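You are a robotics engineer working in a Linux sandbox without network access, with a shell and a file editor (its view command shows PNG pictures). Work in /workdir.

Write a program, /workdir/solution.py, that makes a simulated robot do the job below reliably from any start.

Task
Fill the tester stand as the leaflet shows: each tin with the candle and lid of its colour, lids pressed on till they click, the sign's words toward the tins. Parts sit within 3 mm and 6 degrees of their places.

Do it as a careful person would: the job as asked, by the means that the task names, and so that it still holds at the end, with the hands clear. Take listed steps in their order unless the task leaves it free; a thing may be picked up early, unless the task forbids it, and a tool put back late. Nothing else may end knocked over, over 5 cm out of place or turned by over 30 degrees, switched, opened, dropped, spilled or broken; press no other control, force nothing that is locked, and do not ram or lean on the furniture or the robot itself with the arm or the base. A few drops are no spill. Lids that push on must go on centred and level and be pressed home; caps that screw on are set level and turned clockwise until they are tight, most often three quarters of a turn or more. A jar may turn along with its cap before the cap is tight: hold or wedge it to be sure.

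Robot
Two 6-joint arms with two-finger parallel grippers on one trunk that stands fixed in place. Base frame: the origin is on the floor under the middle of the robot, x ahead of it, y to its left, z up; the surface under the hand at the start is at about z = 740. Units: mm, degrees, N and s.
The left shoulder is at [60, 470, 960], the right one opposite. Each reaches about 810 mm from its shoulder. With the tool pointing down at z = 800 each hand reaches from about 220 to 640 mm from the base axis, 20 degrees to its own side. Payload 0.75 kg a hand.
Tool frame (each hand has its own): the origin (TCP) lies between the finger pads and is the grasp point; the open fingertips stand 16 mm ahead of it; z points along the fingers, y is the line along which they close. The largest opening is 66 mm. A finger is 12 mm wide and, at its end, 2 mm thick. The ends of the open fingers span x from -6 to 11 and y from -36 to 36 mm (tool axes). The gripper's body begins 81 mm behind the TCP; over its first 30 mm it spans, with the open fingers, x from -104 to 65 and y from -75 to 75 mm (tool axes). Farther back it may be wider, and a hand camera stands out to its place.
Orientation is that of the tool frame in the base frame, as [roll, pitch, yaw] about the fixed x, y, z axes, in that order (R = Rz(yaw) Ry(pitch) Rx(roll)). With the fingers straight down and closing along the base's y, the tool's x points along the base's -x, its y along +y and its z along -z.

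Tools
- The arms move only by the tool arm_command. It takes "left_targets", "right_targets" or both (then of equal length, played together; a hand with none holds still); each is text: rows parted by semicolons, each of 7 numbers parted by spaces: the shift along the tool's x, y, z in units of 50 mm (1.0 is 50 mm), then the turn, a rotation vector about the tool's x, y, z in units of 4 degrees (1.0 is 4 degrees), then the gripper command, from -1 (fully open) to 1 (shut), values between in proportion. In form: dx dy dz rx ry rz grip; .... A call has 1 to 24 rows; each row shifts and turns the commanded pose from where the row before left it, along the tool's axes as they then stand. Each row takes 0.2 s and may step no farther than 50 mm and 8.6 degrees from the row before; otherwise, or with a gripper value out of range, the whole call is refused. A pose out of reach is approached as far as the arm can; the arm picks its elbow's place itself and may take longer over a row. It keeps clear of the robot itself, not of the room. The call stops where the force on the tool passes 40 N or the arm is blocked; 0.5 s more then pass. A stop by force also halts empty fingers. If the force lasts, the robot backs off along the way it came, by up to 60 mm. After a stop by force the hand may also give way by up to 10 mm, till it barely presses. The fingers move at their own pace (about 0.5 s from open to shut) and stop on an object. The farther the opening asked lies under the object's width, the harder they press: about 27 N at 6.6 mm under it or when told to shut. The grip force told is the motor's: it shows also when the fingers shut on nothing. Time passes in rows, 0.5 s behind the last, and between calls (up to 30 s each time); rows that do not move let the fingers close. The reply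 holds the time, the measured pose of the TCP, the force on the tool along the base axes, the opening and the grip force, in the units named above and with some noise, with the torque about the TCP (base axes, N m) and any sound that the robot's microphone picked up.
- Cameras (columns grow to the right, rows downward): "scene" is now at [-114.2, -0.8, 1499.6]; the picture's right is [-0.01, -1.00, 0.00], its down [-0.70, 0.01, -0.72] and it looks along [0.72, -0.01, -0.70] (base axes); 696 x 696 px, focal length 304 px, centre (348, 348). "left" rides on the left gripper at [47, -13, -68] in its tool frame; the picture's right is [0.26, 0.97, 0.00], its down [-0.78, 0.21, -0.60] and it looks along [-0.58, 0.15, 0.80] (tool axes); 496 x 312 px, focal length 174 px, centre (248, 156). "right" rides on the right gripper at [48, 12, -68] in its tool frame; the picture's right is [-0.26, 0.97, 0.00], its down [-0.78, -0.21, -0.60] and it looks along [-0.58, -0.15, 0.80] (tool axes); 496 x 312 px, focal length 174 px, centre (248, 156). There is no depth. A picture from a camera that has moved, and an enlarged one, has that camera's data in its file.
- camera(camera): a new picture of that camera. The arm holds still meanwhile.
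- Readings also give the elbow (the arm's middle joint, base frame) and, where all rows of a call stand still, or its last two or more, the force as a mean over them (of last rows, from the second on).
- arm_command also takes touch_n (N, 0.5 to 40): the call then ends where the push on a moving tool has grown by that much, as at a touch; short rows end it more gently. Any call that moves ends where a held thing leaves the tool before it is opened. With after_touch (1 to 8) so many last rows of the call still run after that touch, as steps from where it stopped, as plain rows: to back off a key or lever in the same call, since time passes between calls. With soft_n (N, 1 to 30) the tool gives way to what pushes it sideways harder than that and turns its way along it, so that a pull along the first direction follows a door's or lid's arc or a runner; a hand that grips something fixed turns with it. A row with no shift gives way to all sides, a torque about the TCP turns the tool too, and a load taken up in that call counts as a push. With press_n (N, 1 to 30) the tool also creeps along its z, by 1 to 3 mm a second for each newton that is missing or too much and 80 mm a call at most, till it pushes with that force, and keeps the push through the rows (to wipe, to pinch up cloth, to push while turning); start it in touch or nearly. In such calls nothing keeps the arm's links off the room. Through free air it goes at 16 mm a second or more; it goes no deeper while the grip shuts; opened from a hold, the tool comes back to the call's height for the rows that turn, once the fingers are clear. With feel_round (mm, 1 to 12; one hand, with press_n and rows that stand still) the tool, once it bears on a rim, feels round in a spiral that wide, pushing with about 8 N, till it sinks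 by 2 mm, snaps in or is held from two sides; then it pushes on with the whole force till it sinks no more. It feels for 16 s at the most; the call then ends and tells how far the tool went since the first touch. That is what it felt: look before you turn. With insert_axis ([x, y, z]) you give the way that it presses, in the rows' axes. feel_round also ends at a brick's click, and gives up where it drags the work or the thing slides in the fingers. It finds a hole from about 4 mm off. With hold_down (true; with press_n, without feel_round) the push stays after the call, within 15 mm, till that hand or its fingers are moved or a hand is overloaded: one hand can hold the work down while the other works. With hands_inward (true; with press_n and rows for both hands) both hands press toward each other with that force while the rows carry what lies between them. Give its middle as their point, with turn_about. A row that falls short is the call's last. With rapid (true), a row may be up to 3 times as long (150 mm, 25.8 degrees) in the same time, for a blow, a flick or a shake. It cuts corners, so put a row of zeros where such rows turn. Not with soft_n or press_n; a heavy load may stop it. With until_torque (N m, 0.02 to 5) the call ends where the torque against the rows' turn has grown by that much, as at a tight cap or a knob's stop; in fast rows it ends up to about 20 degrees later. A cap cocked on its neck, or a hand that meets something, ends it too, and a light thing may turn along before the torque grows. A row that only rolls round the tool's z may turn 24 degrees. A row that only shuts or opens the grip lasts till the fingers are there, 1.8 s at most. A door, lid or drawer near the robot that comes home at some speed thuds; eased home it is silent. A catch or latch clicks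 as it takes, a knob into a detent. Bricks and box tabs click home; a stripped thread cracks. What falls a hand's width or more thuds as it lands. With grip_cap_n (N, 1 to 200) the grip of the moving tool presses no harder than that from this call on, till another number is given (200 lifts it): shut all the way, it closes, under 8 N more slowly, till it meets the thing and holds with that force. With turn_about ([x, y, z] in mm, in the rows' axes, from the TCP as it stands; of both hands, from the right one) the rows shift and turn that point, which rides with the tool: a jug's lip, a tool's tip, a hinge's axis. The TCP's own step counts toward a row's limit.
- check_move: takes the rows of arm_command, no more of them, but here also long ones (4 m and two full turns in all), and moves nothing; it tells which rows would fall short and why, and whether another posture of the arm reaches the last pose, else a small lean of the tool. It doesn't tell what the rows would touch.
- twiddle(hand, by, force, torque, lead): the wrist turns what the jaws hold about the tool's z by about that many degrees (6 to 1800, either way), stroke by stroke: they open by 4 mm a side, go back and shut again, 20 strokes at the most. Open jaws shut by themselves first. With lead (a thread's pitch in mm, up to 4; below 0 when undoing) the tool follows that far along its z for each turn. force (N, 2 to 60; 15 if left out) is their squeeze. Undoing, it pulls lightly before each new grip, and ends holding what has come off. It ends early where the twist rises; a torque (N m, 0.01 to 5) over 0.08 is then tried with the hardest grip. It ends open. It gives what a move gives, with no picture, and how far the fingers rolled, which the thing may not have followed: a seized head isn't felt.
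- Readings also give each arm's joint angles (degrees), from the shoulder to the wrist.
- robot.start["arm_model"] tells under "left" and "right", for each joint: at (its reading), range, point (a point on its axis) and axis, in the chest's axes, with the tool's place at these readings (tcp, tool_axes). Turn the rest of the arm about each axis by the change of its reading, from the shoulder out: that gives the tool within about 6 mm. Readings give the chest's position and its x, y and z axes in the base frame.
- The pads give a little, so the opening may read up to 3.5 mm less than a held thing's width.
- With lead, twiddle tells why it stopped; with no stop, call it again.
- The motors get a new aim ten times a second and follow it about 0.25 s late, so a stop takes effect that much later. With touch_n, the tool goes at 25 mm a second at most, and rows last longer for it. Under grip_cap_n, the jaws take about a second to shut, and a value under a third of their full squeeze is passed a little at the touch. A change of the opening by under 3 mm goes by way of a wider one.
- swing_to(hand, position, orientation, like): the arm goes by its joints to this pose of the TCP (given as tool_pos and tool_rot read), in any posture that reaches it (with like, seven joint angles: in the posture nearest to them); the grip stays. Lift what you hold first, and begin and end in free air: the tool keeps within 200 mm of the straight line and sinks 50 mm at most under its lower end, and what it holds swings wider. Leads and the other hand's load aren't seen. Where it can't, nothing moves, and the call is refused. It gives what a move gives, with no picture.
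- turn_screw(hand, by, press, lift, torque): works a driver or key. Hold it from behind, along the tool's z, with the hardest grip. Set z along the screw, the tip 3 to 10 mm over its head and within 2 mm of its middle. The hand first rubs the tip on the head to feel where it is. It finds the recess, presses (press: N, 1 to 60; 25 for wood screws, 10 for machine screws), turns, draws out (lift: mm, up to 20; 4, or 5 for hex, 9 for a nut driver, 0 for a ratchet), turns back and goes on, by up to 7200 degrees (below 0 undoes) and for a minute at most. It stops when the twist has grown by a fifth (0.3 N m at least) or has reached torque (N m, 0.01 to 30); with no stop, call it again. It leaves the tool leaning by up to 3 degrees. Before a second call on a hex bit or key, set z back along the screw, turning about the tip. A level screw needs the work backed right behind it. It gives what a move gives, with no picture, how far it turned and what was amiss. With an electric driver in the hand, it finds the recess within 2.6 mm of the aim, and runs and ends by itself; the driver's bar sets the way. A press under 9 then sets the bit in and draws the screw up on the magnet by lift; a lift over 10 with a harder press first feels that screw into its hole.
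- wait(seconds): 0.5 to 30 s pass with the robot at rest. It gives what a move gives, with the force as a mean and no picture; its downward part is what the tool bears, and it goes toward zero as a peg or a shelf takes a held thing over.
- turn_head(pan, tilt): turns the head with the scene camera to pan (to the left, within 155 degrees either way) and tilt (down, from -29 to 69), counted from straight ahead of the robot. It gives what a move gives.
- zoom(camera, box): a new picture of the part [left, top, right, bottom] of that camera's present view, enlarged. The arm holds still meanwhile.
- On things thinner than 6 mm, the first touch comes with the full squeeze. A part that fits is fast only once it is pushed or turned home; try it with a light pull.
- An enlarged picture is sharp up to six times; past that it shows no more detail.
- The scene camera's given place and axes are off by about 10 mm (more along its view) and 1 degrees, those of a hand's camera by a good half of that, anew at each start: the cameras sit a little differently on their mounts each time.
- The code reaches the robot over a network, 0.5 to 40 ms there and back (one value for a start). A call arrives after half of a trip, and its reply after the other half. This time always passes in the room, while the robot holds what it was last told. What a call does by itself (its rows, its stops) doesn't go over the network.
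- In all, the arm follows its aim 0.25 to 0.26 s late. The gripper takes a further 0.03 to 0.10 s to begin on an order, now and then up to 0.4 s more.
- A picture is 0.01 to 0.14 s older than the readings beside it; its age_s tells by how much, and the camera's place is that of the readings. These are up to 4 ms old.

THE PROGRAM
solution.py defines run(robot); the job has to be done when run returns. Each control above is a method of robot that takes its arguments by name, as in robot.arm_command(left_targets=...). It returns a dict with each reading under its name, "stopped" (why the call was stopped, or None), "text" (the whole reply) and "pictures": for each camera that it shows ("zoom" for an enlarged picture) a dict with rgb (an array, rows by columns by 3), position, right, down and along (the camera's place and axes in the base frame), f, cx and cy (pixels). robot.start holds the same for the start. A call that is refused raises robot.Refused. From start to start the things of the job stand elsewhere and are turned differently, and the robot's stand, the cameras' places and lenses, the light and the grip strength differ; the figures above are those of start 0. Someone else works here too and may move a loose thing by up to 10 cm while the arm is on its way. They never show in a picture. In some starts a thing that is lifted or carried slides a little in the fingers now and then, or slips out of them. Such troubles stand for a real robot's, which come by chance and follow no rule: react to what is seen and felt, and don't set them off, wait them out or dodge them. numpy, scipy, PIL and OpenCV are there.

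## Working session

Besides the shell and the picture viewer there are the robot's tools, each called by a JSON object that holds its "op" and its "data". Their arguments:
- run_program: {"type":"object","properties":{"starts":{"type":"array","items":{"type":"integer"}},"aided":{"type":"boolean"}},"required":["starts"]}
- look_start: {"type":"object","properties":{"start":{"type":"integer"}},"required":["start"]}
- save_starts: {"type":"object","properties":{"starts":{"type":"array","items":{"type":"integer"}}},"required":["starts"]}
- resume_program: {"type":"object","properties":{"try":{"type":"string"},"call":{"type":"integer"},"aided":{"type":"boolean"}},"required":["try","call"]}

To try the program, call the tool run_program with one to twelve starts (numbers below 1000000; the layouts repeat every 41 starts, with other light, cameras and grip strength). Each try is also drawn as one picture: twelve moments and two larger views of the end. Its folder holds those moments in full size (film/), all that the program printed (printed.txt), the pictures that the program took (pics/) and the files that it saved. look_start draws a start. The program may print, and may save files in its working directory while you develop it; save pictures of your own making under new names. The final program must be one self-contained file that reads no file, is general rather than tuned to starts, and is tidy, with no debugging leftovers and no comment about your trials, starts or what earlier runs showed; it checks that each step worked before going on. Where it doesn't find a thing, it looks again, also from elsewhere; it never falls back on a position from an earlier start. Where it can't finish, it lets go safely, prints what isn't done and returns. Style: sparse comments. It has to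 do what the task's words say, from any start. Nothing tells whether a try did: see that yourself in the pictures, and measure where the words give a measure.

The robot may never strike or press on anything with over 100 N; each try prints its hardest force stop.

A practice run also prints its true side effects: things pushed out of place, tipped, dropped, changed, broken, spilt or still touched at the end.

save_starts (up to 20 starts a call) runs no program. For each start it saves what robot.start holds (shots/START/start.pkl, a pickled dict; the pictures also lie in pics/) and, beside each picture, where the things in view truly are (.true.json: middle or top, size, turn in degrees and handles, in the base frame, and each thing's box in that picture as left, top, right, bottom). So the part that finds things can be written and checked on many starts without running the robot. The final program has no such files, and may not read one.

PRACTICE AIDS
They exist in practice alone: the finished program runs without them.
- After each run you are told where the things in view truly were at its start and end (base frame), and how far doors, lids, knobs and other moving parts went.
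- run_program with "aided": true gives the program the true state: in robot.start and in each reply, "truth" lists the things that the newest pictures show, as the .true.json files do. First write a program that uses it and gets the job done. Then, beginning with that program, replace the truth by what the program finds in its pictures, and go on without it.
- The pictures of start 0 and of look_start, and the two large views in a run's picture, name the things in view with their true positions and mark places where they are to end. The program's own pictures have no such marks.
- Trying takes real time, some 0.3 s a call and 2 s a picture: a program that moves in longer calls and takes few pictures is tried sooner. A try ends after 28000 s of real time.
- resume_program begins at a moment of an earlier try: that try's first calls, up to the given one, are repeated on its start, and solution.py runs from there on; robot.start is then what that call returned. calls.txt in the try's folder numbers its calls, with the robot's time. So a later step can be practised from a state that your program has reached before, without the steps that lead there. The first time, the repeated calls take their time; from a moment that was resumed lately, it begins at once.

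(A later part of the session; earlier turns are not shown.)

```bash
cd /workdir; ls -R runs/003_start0; cat runs/003_start0/printed.txt | cut -c1-1200; cat runs/003_start0/calls.txt; python3 -c "
from PIL import Image
import glob
fs=sorted(glob.glob('runs/003_start0/pics/*zoom.png'))
W=Image.new('RGB',(696*3,696*2))
for k,f in enumerate(fs[:6]): W.paste(Image.open(f),((k%3)*696,(k//3)*696))
W.save('dev/m.png')"
```

```text
runs/003_start0:
calls.txt
film
film.png
pics
printed.txt
solution.py

runs/003_start0/film:
00_0s.png
01_0s.png
02_0s.png
03_4s.png
04_4s.png
05_4s.png
06_4s.png
07_4s.png
08_4s.png
09_6s.png
10_6s.png
11_6s.png

runs/003_start0/pics:
000_left.json
000_left.png
000_right.json
000_right.png
000_scene.json
000_scene.png
005_scene.json
005_scene.png
006_zoom.json
006_zoom.png
007_zoom.json
007_zoom.png
008_zoom.json
008_zoom.png
009_zoom.json
009_zoom.png
010_zoom.json
010_zoom.png
011_zoom.json
011_zoom.png
012_zoom.json
012_zoom.png
013_zoom.json
013_zoom.png
['Refused', '__class__', '__delattr__', '__dict__', '__dir__', '__doc__', '__eq__', '__firstlineno__', '__format__', '__ge__', '__getattr__', '__getattribute__', '__getstate__', '__gt__', '__hash__', '__init__', '__init_subclass__', '__le__', '__lt__', '__module__', '__ne__', '__new__', '__reduce__', '__reduce_ex__', '__repr__', '__setattr__', '__sizeof__', '__static_attributes__', '__str__', '__subclasshook__', '__weakref__', '_answer', '_n', 'start']
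[{'name': 'tester stand', 'centre': [540.0, -70.0, 761.0], 'size': [212.0, 100.0, 24.0], 'yaw': -90.0, 'tilt': 0, 'foot_top_z': [749.0, 773.0]}, {'name': 'pink tester tin', 'centre': [573.0, 108.0, 767.0], 'size': [52.0, 52.0, 36.0], 'yaw': 111.0, 'tilt': 0, 'foot_top_z': [749.0, 785.0]}, {'name': 'pink tester candle', 'centre': [408.0, 17.0, 764.0], 'size': [47.0, 47.0, 30.0], 'yaw': -32.0, 'tilt': 0, 'foot_top_z': [749.0, 779.0]}, {'name': 'purple tester tin', 'centre': [362.0, -82.0, 763.0], 'size': [52.0, 52.0, 36.0], 'yaw': -15.0, 'tilt': 12, 'foot_top_z': [739.0, 787.0]}, {'name': 'purple tester candle', 'centre': [550.0, 195.0, 764.0], 'size': [47.0, 47.0, 30.0], 'yaw': -101.0, 'tilt': 0, 'foot_top_z': [749.0, 779.0]}, {'name': 'green tester tin', 'centre': [446.0, 189.0, 767.0], 'size': [52.0, 52.0, 36.0], 'yaw': 72.0, 'tilt': 0, 'foot_top_z': [749.0, 785.0]}, {'name': 'green tester candle', 'centre': [444.0, -95.0, 764.0], 'size': [47.0, 47.0, 30.0], 'yaw': 9.0, 'tilt': 0, 'foot_top_z': [749.0, 779.0]}, {'name': 'scent sign', 'centre': [465.0, -238.0, 786.0], 'size': [56.0, 4.0, 70.0], 'yaw': -90.0, 'tilt': 0, 'foot_top_z': [751.0, 821.0]}, {'name': 'pink tester lid', 'cen
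 {'stopped': None, 'clock': 2.3, 'left_tool_pos': [343.8, 441.1, 1003.6], 'left_tool_rot': [-179.9, -0.9, 179.8], 'left_ft_force': [4.3, -0.3, 0.1], 'left_moment': [0.01, -0.01, 0.01], 'left_finger_gap': 66.1, 'left_grasp_force': 0.1, 'left_joint angles': [5.6, -12.2, 0.0, 114.2, 0.2, 78.9, 5.3], 'left_elbow': [54.0, 471.0, 1266.5], 'right_tool_pos': [446.9, -515.0, 1014.5], 'right_tool_rot': [179.6, -1.6, 180.0], 'right_ft_force': [-1.6, -0.1, -2.1], 'right_moment': [-0.04, -0.08, -0.03], 'right_finger_gap': 66.1, 'right_grasp_force': 0.1, 'right_joint angles': [-6.8, 7.3, 0.0, 89.5, 0.2, 84.8, -6.8], 'right_elbow': [156.8, -482.1, 1252.3], "left joints allow a turn about the tool's z of": [180.0, -170.0], "right joints allow a turn about the tool's z of": [180.0, -160.0], 'chest position': [-0.0, -0.0, 960.0], 'chest axes': [[1.0, 0.0, 0.0], [0.0, 1.0, 0.0], [0.0, 0.0, 1.0]], 'head pan, tilt': [-0.5, 44.2]} []
clock: 2.3
left_tool_pos: [343.8, 441.1, 1003.6]
left_tool_rot: [-179.9, -0.9, 179.8]
left_ft_force: [4.3, -0.3, 0.1]
left_moment: [0.01, -0.01, 0.01]
left_finger_gap: 66.1
left_grasp_force: 0.1
left_joint angles: [5.6, -12.2, 0.0, 114.2, 0.2, 78.9, 5.3]
left_elbow: [54.0, 471.0, 1266.5]
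right_tool_pos: [446.9, -515.0, 1014.5]
right_tool_rot: [179.6, -1.6, 180.0]
right_ft_force: [-1.6, -0.1, -2.1]
right_moment: [-0.04, -0.08, -0.03]
right_finger_gap: 66.1
right_grasp_force: 0.1
right_joint angles: [-6.8, 7.3, 0.0, 89.5, 0.2, 84.8, -6.8]
right_elbow: [156.8, -482.1, 1252.3]
left joints allow a turn about the tool's z of: [180.0, -170.0]
right joints allow a turn about the tool's z of: [180.0, -160.0]
chest position: [-0.0, -0.0, 960.0]
chest axes: [[1.0, 0.0, 0.0], [0.0, 1.0, 0.0], [0.0, 0.0, 1.0]]
head pan, tilt: [-0.5, 44.2]
 {'stopped': None, 'clock': 3.0, 'left_tool_pos': [343.4, 442.9, 1003.2], 'left_tool_rot': [-179.8, -1.0, 179.9], 'left_ft_force': [3.3, -0.8, 1.0], 'left_mean force': [4.52, -0.64, 0.52], 'left_moment': [0.02, 0.02, -0.01], 'left_finger_gap': 66.1, 'left_grasp_force': 0.0, 'left_joint angles': [5.3, -12.2, 0.0, 114.3, 0.3, 78.9, 5.1], 'left_elbow': [54.0, 471.0, 1266.5], 'right_tool_pos': [447.1, -515.4, 1014.9], 'right_tool_rot': [179.6, -1.5, -180.0], 'right_ft_force': [-1.8, 0.8, -2.3], 'right_mean force': [-1.49, 0.63, -2.37], 'right_moment': [-0.03, -0.08, -0.02], 'right_finger_gap': 66.1, 'right_grasp_force': 0.0, 'right_joint angles': [-6.8, 7.3, 0.0, 89.5, 0.2, 84.8, -6.9], 'right_elbow': [154.6, -480.8, 1251.1], "left joints allow a turn about the tool's z of": [180.0, -170.0], 'chest position': [-0.0, -0.0, 960.0], 'chest axes': [[1.0, 0.0, 0.0], [0.0, 1.0, 0.0], [0.0, 0.0, 1.0]], 'head pan, tilt': [-0.5, 44.2]} []
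 {'stopped': None, 'clock': 3.8, 'left_tool_pos': [343.3, 442.9, 1003.1], 'left_tool_rot': [-179.8, -1.0, 179.9], 'left_ft_force': [4.6, -0.3, 0.5], 'left_mean force': [4.07, -0.98, 0.53], 'left_moment': [0.05, 0.04, 0.0], 'left_finger_gap': 66.1, 'left_grasp_force': 0.0, 'left_joint angles': [5.3, -12.2, 0.0, 114.3, 0.3, 78.9, 5.1], 'left_elbow': [54.0, 471.0, 1266.5], 'right_tool_pos': [447.0, -515.7, 1015.3], 'right_tool_rot': [179.6, -1.5, -180.0], 'right_ft_force': [-1.6, -0.4, -2.5], 'right_mean force': [-1.44, 0.59, -2.41], 'right_moment': [-0.03, 0.0, -0.02], 'right_finger_gap': 66.1, 'right_grasp_force': 0.1, 'right_joint angles': [-6.8, 7.3, 0.0, 89.4, 0.3, 84.8, -6.9], 'right_elbow': [154.6, -480.8, 1251.1], "left joints allow a turn about the tool's z of": [180.0, -170.0], 'chest position': [-0.0, -0.0, 960.0], 'chest axes': [[1.0, 0.0, 0.0], [0.0, 1.0, 0.0], [0.0, 0.0, 1.0]], 'head pan, tilt': [-0.5, 44.2]} []
 {'stopped': None, 'clock': 4.5, 'left_tool_pos': [343.2, 442.9, 1003.1], 'left_tool_rot': [-179.8, -1.0, 179.9], 'left_ft_force': [3.7, -1.3, 1.0], 'left_mean force': [4.32, -0.63, 1.12], 'left_moment': [0.05, 0.01, -0.01], 'left_finger_gap': 66.1, 'left_grasp_force': 0.2, 'left_joint angles': [5.3, -12.2, 0.0, 114.3, 0.3, 78.9, 5.1], 'left_elbow': [54.0, 471.0, 1266.5], 'right_tool_pos': [447.2, -515.7, 1015.6], 'right_tool_rot': [179.6, -1.4, -180.0], 'right_ft_force': [-0.7, 0.2, -2.5], 'right_mean force': [-1.36, 0.41, -2.52], 'right_moment': [-0.03, -0.03, 0.0], 'right_finger_gap': 66.1, 'right_grasp_force': 0.0, 'right_joint angles': [-6.8, 7.3, 0.0, 89.4, 0.3, 84.8, -6.9], 'right_elbow': [154.6, -480.8, 1251.1], "left joints allow a turn about the tool's z of": [180.0, -170.0], 'chest position': [-0.0, -0.0, 960.0], 'chest axes': [[1.0, 0.0, 0.0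], [0.0, 1.0, 0.0], [0.0, 0.0, 1.0]], 'head pan, tilt': [-0.5, 44.2]} []
 {'stopped': None, 'taken': ''} ['scene']
[{'name': 'tester stand', 'centre': [540.0, -70.0, 761.0], 'size': [212.0, 100.0, 24.0], 'yaw': -90.0, 'tilt': 0, 'foot_top_z': [749.0, 773.0]}, {'name': 'pink tester tin', 'centre': [573.0, 108.0, 767.0], 'size': [52.0, 52.0, 36.0], 'yaw': 111.0, 'tilt': 0, 'foot_top_z': [749.0, 785.0]}, {'name': 'pink tester candle', 'centre': [408.0, 17.0, 764.0], 'size': [47.0, 47.0, 30.0], 'yaw': -32.0, 'tilt': 0, 'foot_top_z': [749.0, 779.0]}, {'name': 'purple tester tin', 'centre': [362.0, -82.0, 763.0], 'size': [52.0, 52.0, 36.0], 'yaw': -15.0, 'tilt': 12, 'foot_top_z': [739.0, 787.0]}, {'name': 'purple tester candle', 'centre': [550.0, 195.0, 764.0], 'size': [47.0, 47.0, 30.0], 'yaw': -101.0, 'tilt': 0, 'foot_top_z': [749.0, 779.0]}, {'name': 'green tester tin', 'centre': [446.0, 189.0, 767.0], 'size': [52.0, 52.0, 36.0], 'yaw': 72.0, 'tilt': 0, 'foot_top_z': [749.0, 785.0]}, {'name': 'green tester candle', 'centre': [444.0, -95.0, 764.0], 'size': [47.0, 47.0, 30.0], 'yaw': 9.0, 'tilt': 0, 'foot_top_z': [749.0, 779.0]}, {'name': 'scent sign', 'centre': [465.0, -238.0, 786.0], 'size': [56.0, 4.0, 70.0], 'yaw': -90.0, 'tilt': 0, 'foot_top_z': [751.0, 821.0]}, {'name': 'pink tester lid', 'cen
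 {'stopped': None, '5.35 times; it has an f, cx and cy of its own': ''} ['zoom']
{'position': array([-1.1420e+02, -8.0000e-01,  1.4996e+03]), 'right': array([-0.0086, -1.    ,  0.    ]), 'down': array([-0.6969,  0.006 , -0.7172]), 'along': array([ 0.7172, -0.0062, -0.6969]), 'f': 1629.4, 'cx': 257.0, 'cy': 605.0, 'age_s': 0.026, 'rgb': (696, 696, 3)}
 {'stopped': None, '7.73 times; it has an f, cx and cy of its own': ''} ['zoom']
{'position': array([-1.1420e+02, -8.0000e-01,  1.4996e+03]), 'right': array([-0.0086, -1.    ,  0.    ]), 'down': array([-0.6969,  0.006 , -0.7172]), 'along': array([ 0.7172, -0.0062, -0.6969]), 'f': 2353.5, 'cx': 139.2, 'cy': 139.2, 'age_s': 0.046, 'rgb': (696, 696, 3)}
 {'stopped': None, '9.94 times; it has an f, cx and cy of its own': ''} ['zoom']
{'position': array([-1.1420e+02, -8.0000e-01,  1.4996e+03]), 'right': array([-0.0086, -1.    ,  0.    ]), 'down': array([-0.6969,  0.006 , -0.7172]), 'along': array([ 0.7172, -0.0062, -0.6969]), 'f': 3026.0, 'cx': -517.0, 'cy': -19.9, 'age_s': 0.023, 'rgb': (696, 696, 3)}
 {'stopped': None, '9.94 times; it has an f, cx and cy of its own': ''} ['zoom']
{'position': array([-1.1420e+02, -8.0000e-01,  1.4996e+03]), 'right': array([-0.0086, -1.    ,  0.    ]), 'down': array([-0.6969,  0.006 , -0.7172]), 'along': array([ 0.7172, -0.0062, -0.6969]), 'f': 3026.0, 'cx': 179.0, 'cy': -318.2, 'age_s': 0.043, 'rgb': (696, 696, 3)}
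 {'stopped': None, '9.94 times; it has an f, cx and cy of its own': ''} ['zoom']
{'position': array([-1.1420e+02, -8.0000e-01,  1.4996e+03]), 'right': array([-0.0086, -1.    ,  0.    ]), 'down': array([-0.6969,  0.006 , -0.7172]), 'along': array([ 0.7172, -0.0062, -0.6969]), 'f': 3026.0, 'cx': 775.5, 'cy': 29.8, 'age_s': 0.029, 'rgb': (696, 696, 3)}
 {'stopped': None, '7.73 times; it has an f, cx and cy of its own': ''} ['zoom']
{'position': array([-1.1420e+02, -8.0000e-01,  1.4996e+03]), 'right': array([-0.0086, -1.    ,  0.    ]), 'down': array([-0.6969,  0.006 , -0.7172]), 'along': array([ 0.7172, -0.0062, -0.6969]), 'f': 2353.5, 'cx': -402.1, 'cy': 216.5, 'age_s': 0.039, 'rgb': (696, 696, 3)}
{'position': array([ 297. ,  430.5, 1072. ]), 'right': array([-2.542e-01,  9.672e-01,  6.000e-04]), 'down': array([0.786 , 0.2061, 0.5828]), 'along': array([ 0.5635,  0.1487, -0.8126]), 'f': 361.1, 'cx': 243.8, 'cy': 220.5, 'age_s': 0.029, 'rgb': (312, 496, 3)}
{'position': array([ 297. ,  430.5, 1072. ]), 'right': array([-2.542e-01,  9.672e-01,  6.000e-04]), 'down': array([0.786 , 0.2062, 0.5828]), 'along': array([ 0.5635,  0.1487, -0.8126]), 'f': 173.6, 'cx': 248.0, 'cy': 156.0, 'age_s': 0.039, 'rgb': (312, 496, 3)}
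1.00 times; it has an f, cx and cy of its own
 {'stopped': None, 'left hand would fall short': 'row 1 (row 1: the arm is stretched; short by 528.0 mm and 0.0 degrees; no clear posture reaches the last pose from here)'} []
left hand would fall short: row 1 (row 1: the arm is stretched; short by 528.0 mm and 0.0 degrees; no clear posture reaches the last pose from here)
 {'stopped': None, 'clock': 6.1, 'left_tool_pos': [342.9, 443.0, 1003.0], 'left_tool_rot': [-179.8, -1.0, 179.9], 'left_ft_force': [4.4, -0.8, 0.8], 'left_mean force': [4.02, -0.57, 0.43], 'left_moment': [0.08, -0.01, -0.01], 'left_finger_gap': 66.1, 'left_grasp_force': 0.0, 'left_joint angles': [5.2, -12.3, 0.0, 114.4, 0.3, 78.9, 5.1], 'left_elbow': [56.1, 472.2, 1262.5], 'right_tool_pos': [447.5, -515.6, 1015.9], 'right_tool_rot': [179.6, -1.4, 179.9], 'right_ft_force': [-1.0, 0.6, -2.0], 'right_mean force': [-0.98, 0.18, -1.79], 'right_moment': [-0.06, -0.02, -0.02], 'right_finger_gap': 66.1, 'right_grasp_force': 0.0, 'right_joint angles': [-6.9, 7.3, 0.0, 89.3, 0.3, 84.8, -6.9], 'right_elbow': [156.1, -483.5, 1252.1], 'chest position': [-0.0, -0.0, 960.0], 'chest axes': [[1.0, 0.0, 0.0], [0.0, 1.0, 0.0], [0.0, 0.0, 1.0]], 'head pan, tilt': [-0.5, 44.2]} []
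clock: 6.1
left_tool_pos: [342.9, 443.0, 1003.0]
left_tool_rot: [-179.8, -1.0, 179.9]
left_ft_force: [4.4, -0.8, 0.8]
left_mean force: [4.02, -0.57, 0.43]
left_moment: [0.08, -0.01, -0.01]
left_finger_gap: 66.1
left_grasp_force: 0.0
left_joint angles: [5.2, -12.3, 0.0, 114.4, 0.3, 78.9, 5.1]
left_elbow: [56.1, 472.2, 1262.5]
right_tool_pos: [447.5, -515.6, 1015.9]
right_tool_rot: [179.6, -1.4, 179.9]
right_ft_force: [-1.0, 0.6, -2.0]
right_mean force: [-0.98, 0.18, -1.79]
right_moment: [-0.06, -0.02, -0.02]
right_finger_gap: 66.1
right_grasp_force: 0.0
right_joint angles: [-6.9, 7.3, 0.0, 89.3, 0.3, 84.8, -6.9]
right_elbow: [156.1, -483.5, 1252.1]
chest position: [-0.0, -0.0, 960.0]
chest axes: [[1.0, 0.0, 0.0], [0.0, 1.0, 0.0], [0.0, 0.0, 1.0]]
head pan, tilt: [-0.5, 44.2]
1 2.3 s arm_command
2 3.0 s arm_command
3 3.8 s arm_command
4 4.5 s arm_command
5 4.5 s camera
6 4.5 s zoom
7 4.5 s zoom
8 4.5 s zoom
9 4.5 s zoom
10 4.5 s zoom
11 4.6 s zoom
12 4.6 s zoom
13 4.6 s zoom
14 4.6 s check_move
15 6.1 s wait
```

View /workdir/dev/m.png

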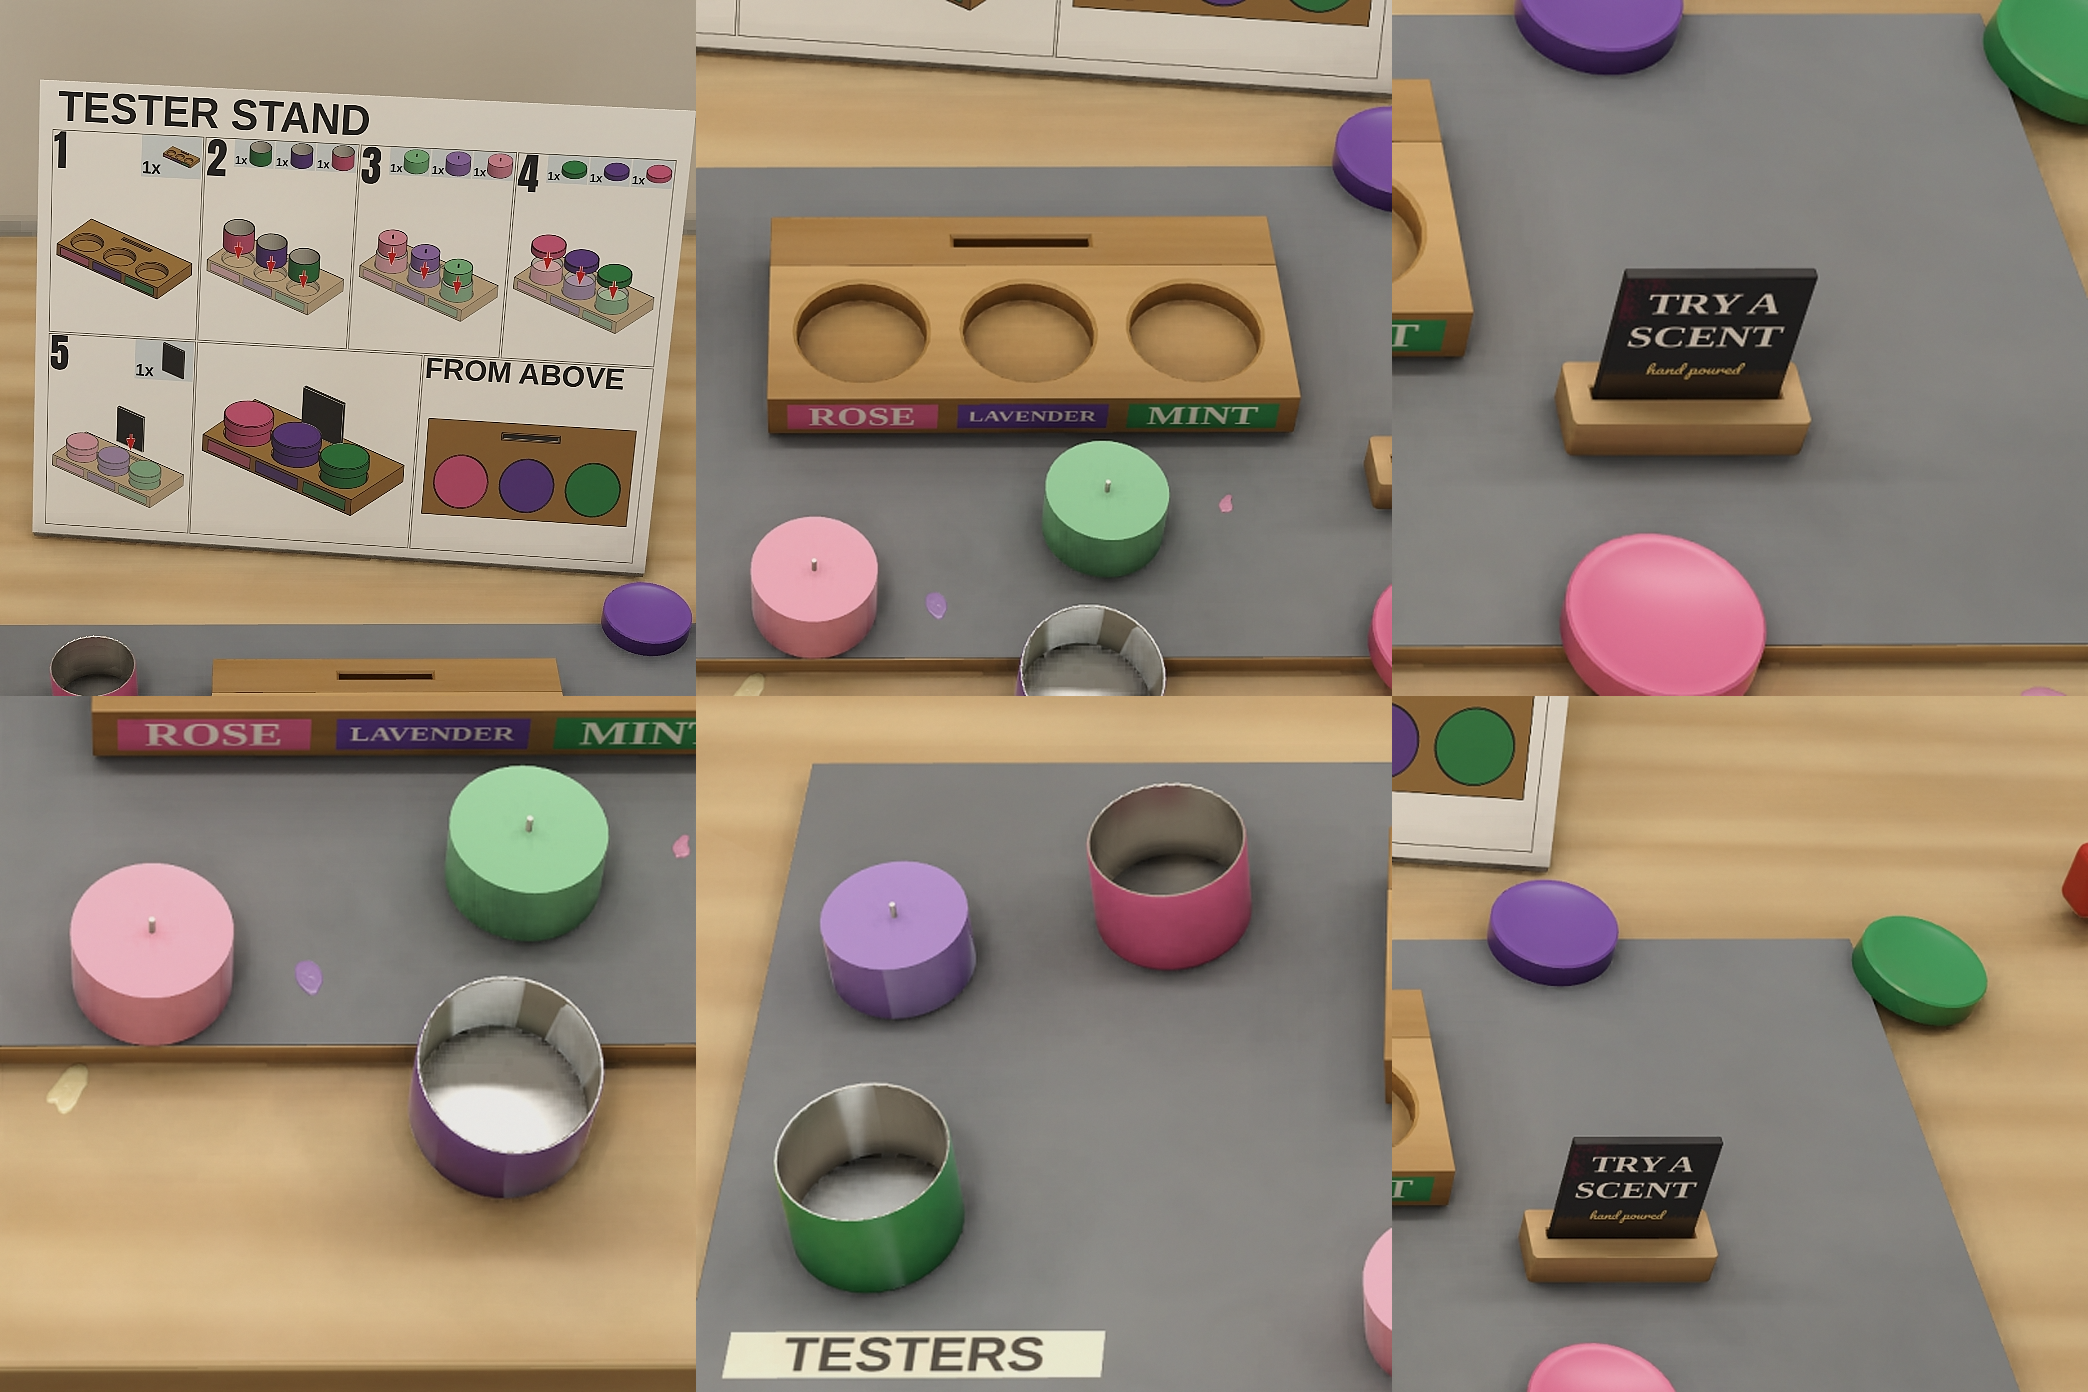

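View /workdir/runs/003_start0/film.png

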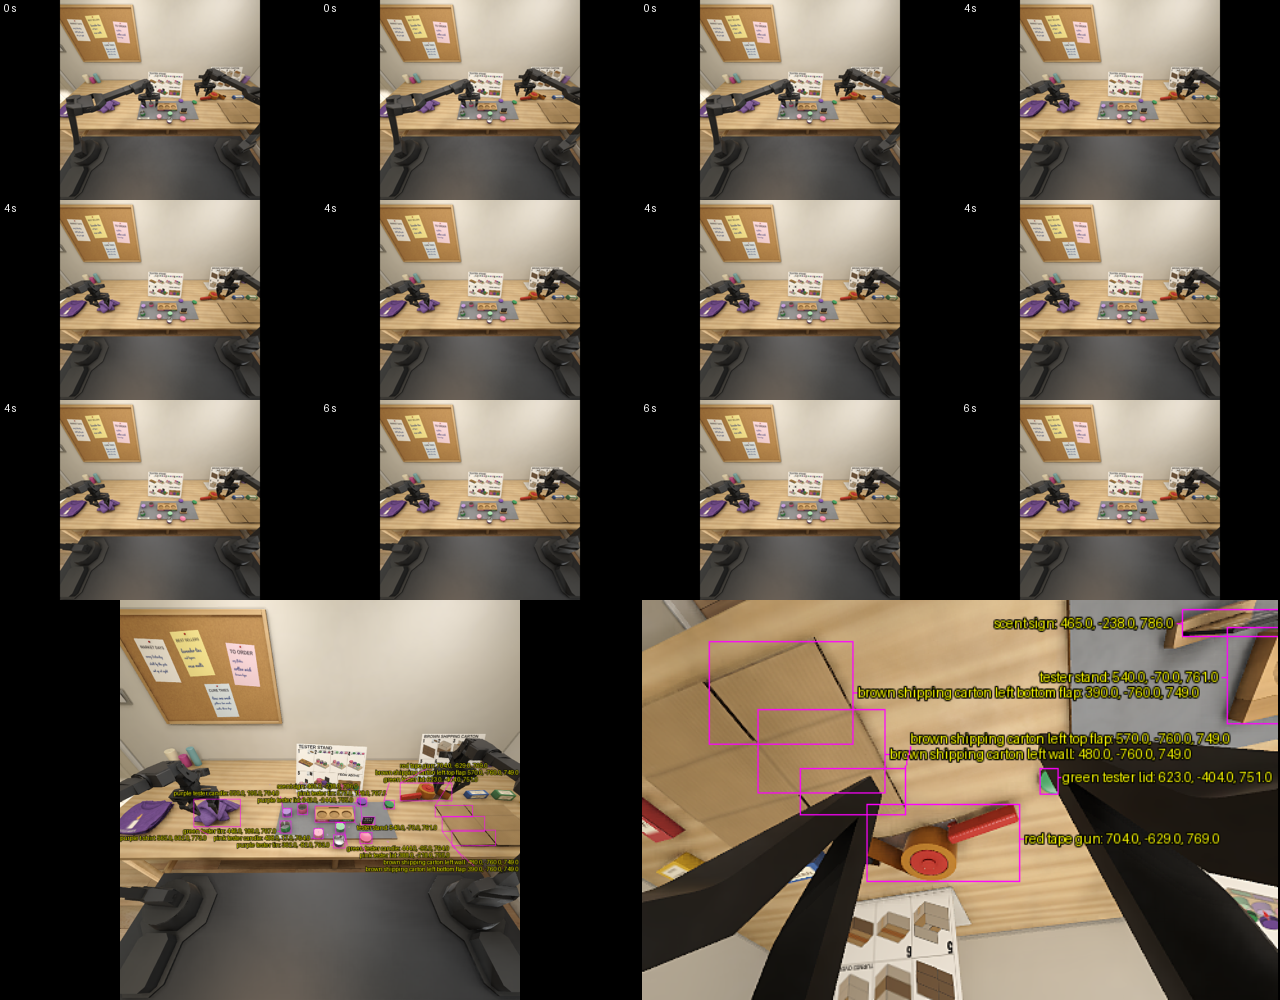

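```bash
cd /workdir; cat > dev/base0.py <<'EOF'
import numpy as np, pickle, time
from scipy.spatial.transform import Rotation as Rot
def rv(v): return Rot.from_rotvec(np.asarray(v,float),degrees=True).as_matrix()
def logr(R): return Rot.from_matrix(R).as_rotvec(degrees=True)
def tool_R(az, lean):
    return rv([0,0,az])@rv([0,-lean,0])@np.diag([-1.,1,-1])
LOG=[]
class Arm:
    def __init__(s, robot, side):
        s.robot=robot; s.side=side; s.grip=-1; s.read(robot.start)
    def read(s,r):
        s.r=r; s.p=np.array(r[s.side+'_tool_pos']); s.R=Rot.from_euler('xyz',r[s.side+'_tool_rot'],degrees=True).as_matrix()
        s.q=np.array(r[s.side+'_joint angles']); s.gap=r[s.side+'_finger_gap']; s.F=np.array(r.get(s.side+'_mean force',r[s.side+'_ft_force']))
    def rows(s,rows,**kw):
        t='; '.join(' '.join('%.4f'%v for v in list(np.array(d)/50)+list(np.array(w)/4)+[s.grip]) for d,w in rows)
        r=s.robot.arm_command(**{s.side+'_targets':t},**kw); s.read(r); return r
    def move(s,p,R=None,step=30,still=0,**kw):
        R=s.R if R is None else R
        d=np.array(p)-s.p; w=logr(s.R.T@R)
        n=int(min(24-still,max(1,np.ceil(np.linalg.norm(d)/step),np.ceil(np.linalg.norm(w)/7))))
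        rows=[((s.R@rv(w*i/n)).T@d/n,w/n) for i in range(n)]+[(np.zeros(3),np.zeros(3))]*still
        return s.rows(rows,**kw)
    def err(s,p,R): return np.round(np.r_[s.p-p,logr(s.R@R.T)],2)
    def pic(s,tag='',box=None):
        r=s.robot.camera(camera=s.side) if box is None else s.robot.zoom(camera=s.side,box=box)
        p=list(r['pictures'].values())[0]
        LOG.append(dict(tag=tag,side=s.side,pic=p,p=s.p,R=s.R,q=s.q,gap=s.gap,F=s.F,truth=r.get('truth')))
        return r
    def setgap(s,g,n=3,**kw):
        s.grip=float(np.clip(1-g/33,-1,1)); return s.rows([(np.zeros(3),np.zeros(3))]*n,**kw)
def scene(robot,tag,box=None):
    r=robot.camera(camera='scene') if box is None else robot.zoom(camera='scene',box=box)
    LOG.append(dict(tag=tag,side='scene',pic=list(r['pictures'].values())[0],truth=r.get('truth'))); return r
def szoom(robot,tag,P,half):
    c=robot.start['pictures']['scene']; d=np.array(P)-c['position']; z=d@c['along']
    u=c['cx']+c['f']*(d@c['right'])/z; v=c['cy']+c['f']*(d@c['down'])/z; h=half*c['f']/z
    return scene(robot,tag,[int(u-h),int(v-h),int(u+h),int(v+h)])
def save(): pickle.dump(LOG,open('log.pkl','wb'))
def T(r,name):
    for t in r.get('truth',[]):
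        if t['name']==name: return t
np.set_printoptions(suppress=True,precision=2,linewidth=200)
EOF
cat dev/base0.py > solution.py; cat >> solution.py <<'EOF'
def run(robot):
    L=Arm(robot,'left'); R=Arm(robot,'right')
    st=np.array(T(robot.start,'tester stand')['centre']); bd=np.array(T(robot.start,'grey kit board')['centre'])
    L.move([300,600,1000],tool_R(0,0)); R.move([300,-600,1000],tool_R(0,0))
    scene(robot,'full')
    szoom(robot,'board',bd,480)
    szoom(robot,'boardL',bd+[0,220,0],270); szoom(robot,'boardR',bd-[0,220,0],270)
    szoom(robot,'stand',st,160)
    for A,sg in ((R,-1),(L,1)):
        az=np.degrees(np.arctan2(st[1]-sg*470,st[0]-60))
        u=np.array([np.cos(np.radians(az)),np.sin(np.radians(az)),0])
        for back,h,lean,daz in [(100,200,0,0),(60,120,0,0),(60,120,0,-45),(60,120,0,45),(60,120,0,90),(60,90,15,0),(30,90,30,0),(60,90,30,0),(100,100,45,0),(200,120,0,0),(200,120,30,0),(60,120,0,0)]:
            p=st-back*u+[0,0,h]; Rr=tool_R(az+daz,lean)
            for k in range(3):
                A.move(p,Rr,still=2); print(A.side,back,h,lean,daz,A.err(p,Rr),A.q,A.F)
            A.pic('cal')
        p=A.p.copy(); Rr=A.R.copy()
        for ax in range(3):
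            for sgn in (1,-1):
                for k in range(8):
                    d=np.zeros(3); d[ax]=sgn*1.5
                    A.rows([(d,np.zeros(3))]); print('step',ax,sgn,Rr.T@(A.p-p),logr(Rr.T@A.R),A.F)
                A.pic('step')
        A.move([300,sg*350,900],tool_R(0,0))
        for g in (66,50,30,10,0):
            A.setgap(g,5); print(g,A.gap); A.pic('fing')
        A.setgap(66)
        A.move([300,sg*600,1000],tool_R(0,0))
    save()
EOF
```

```text
(no output)
```

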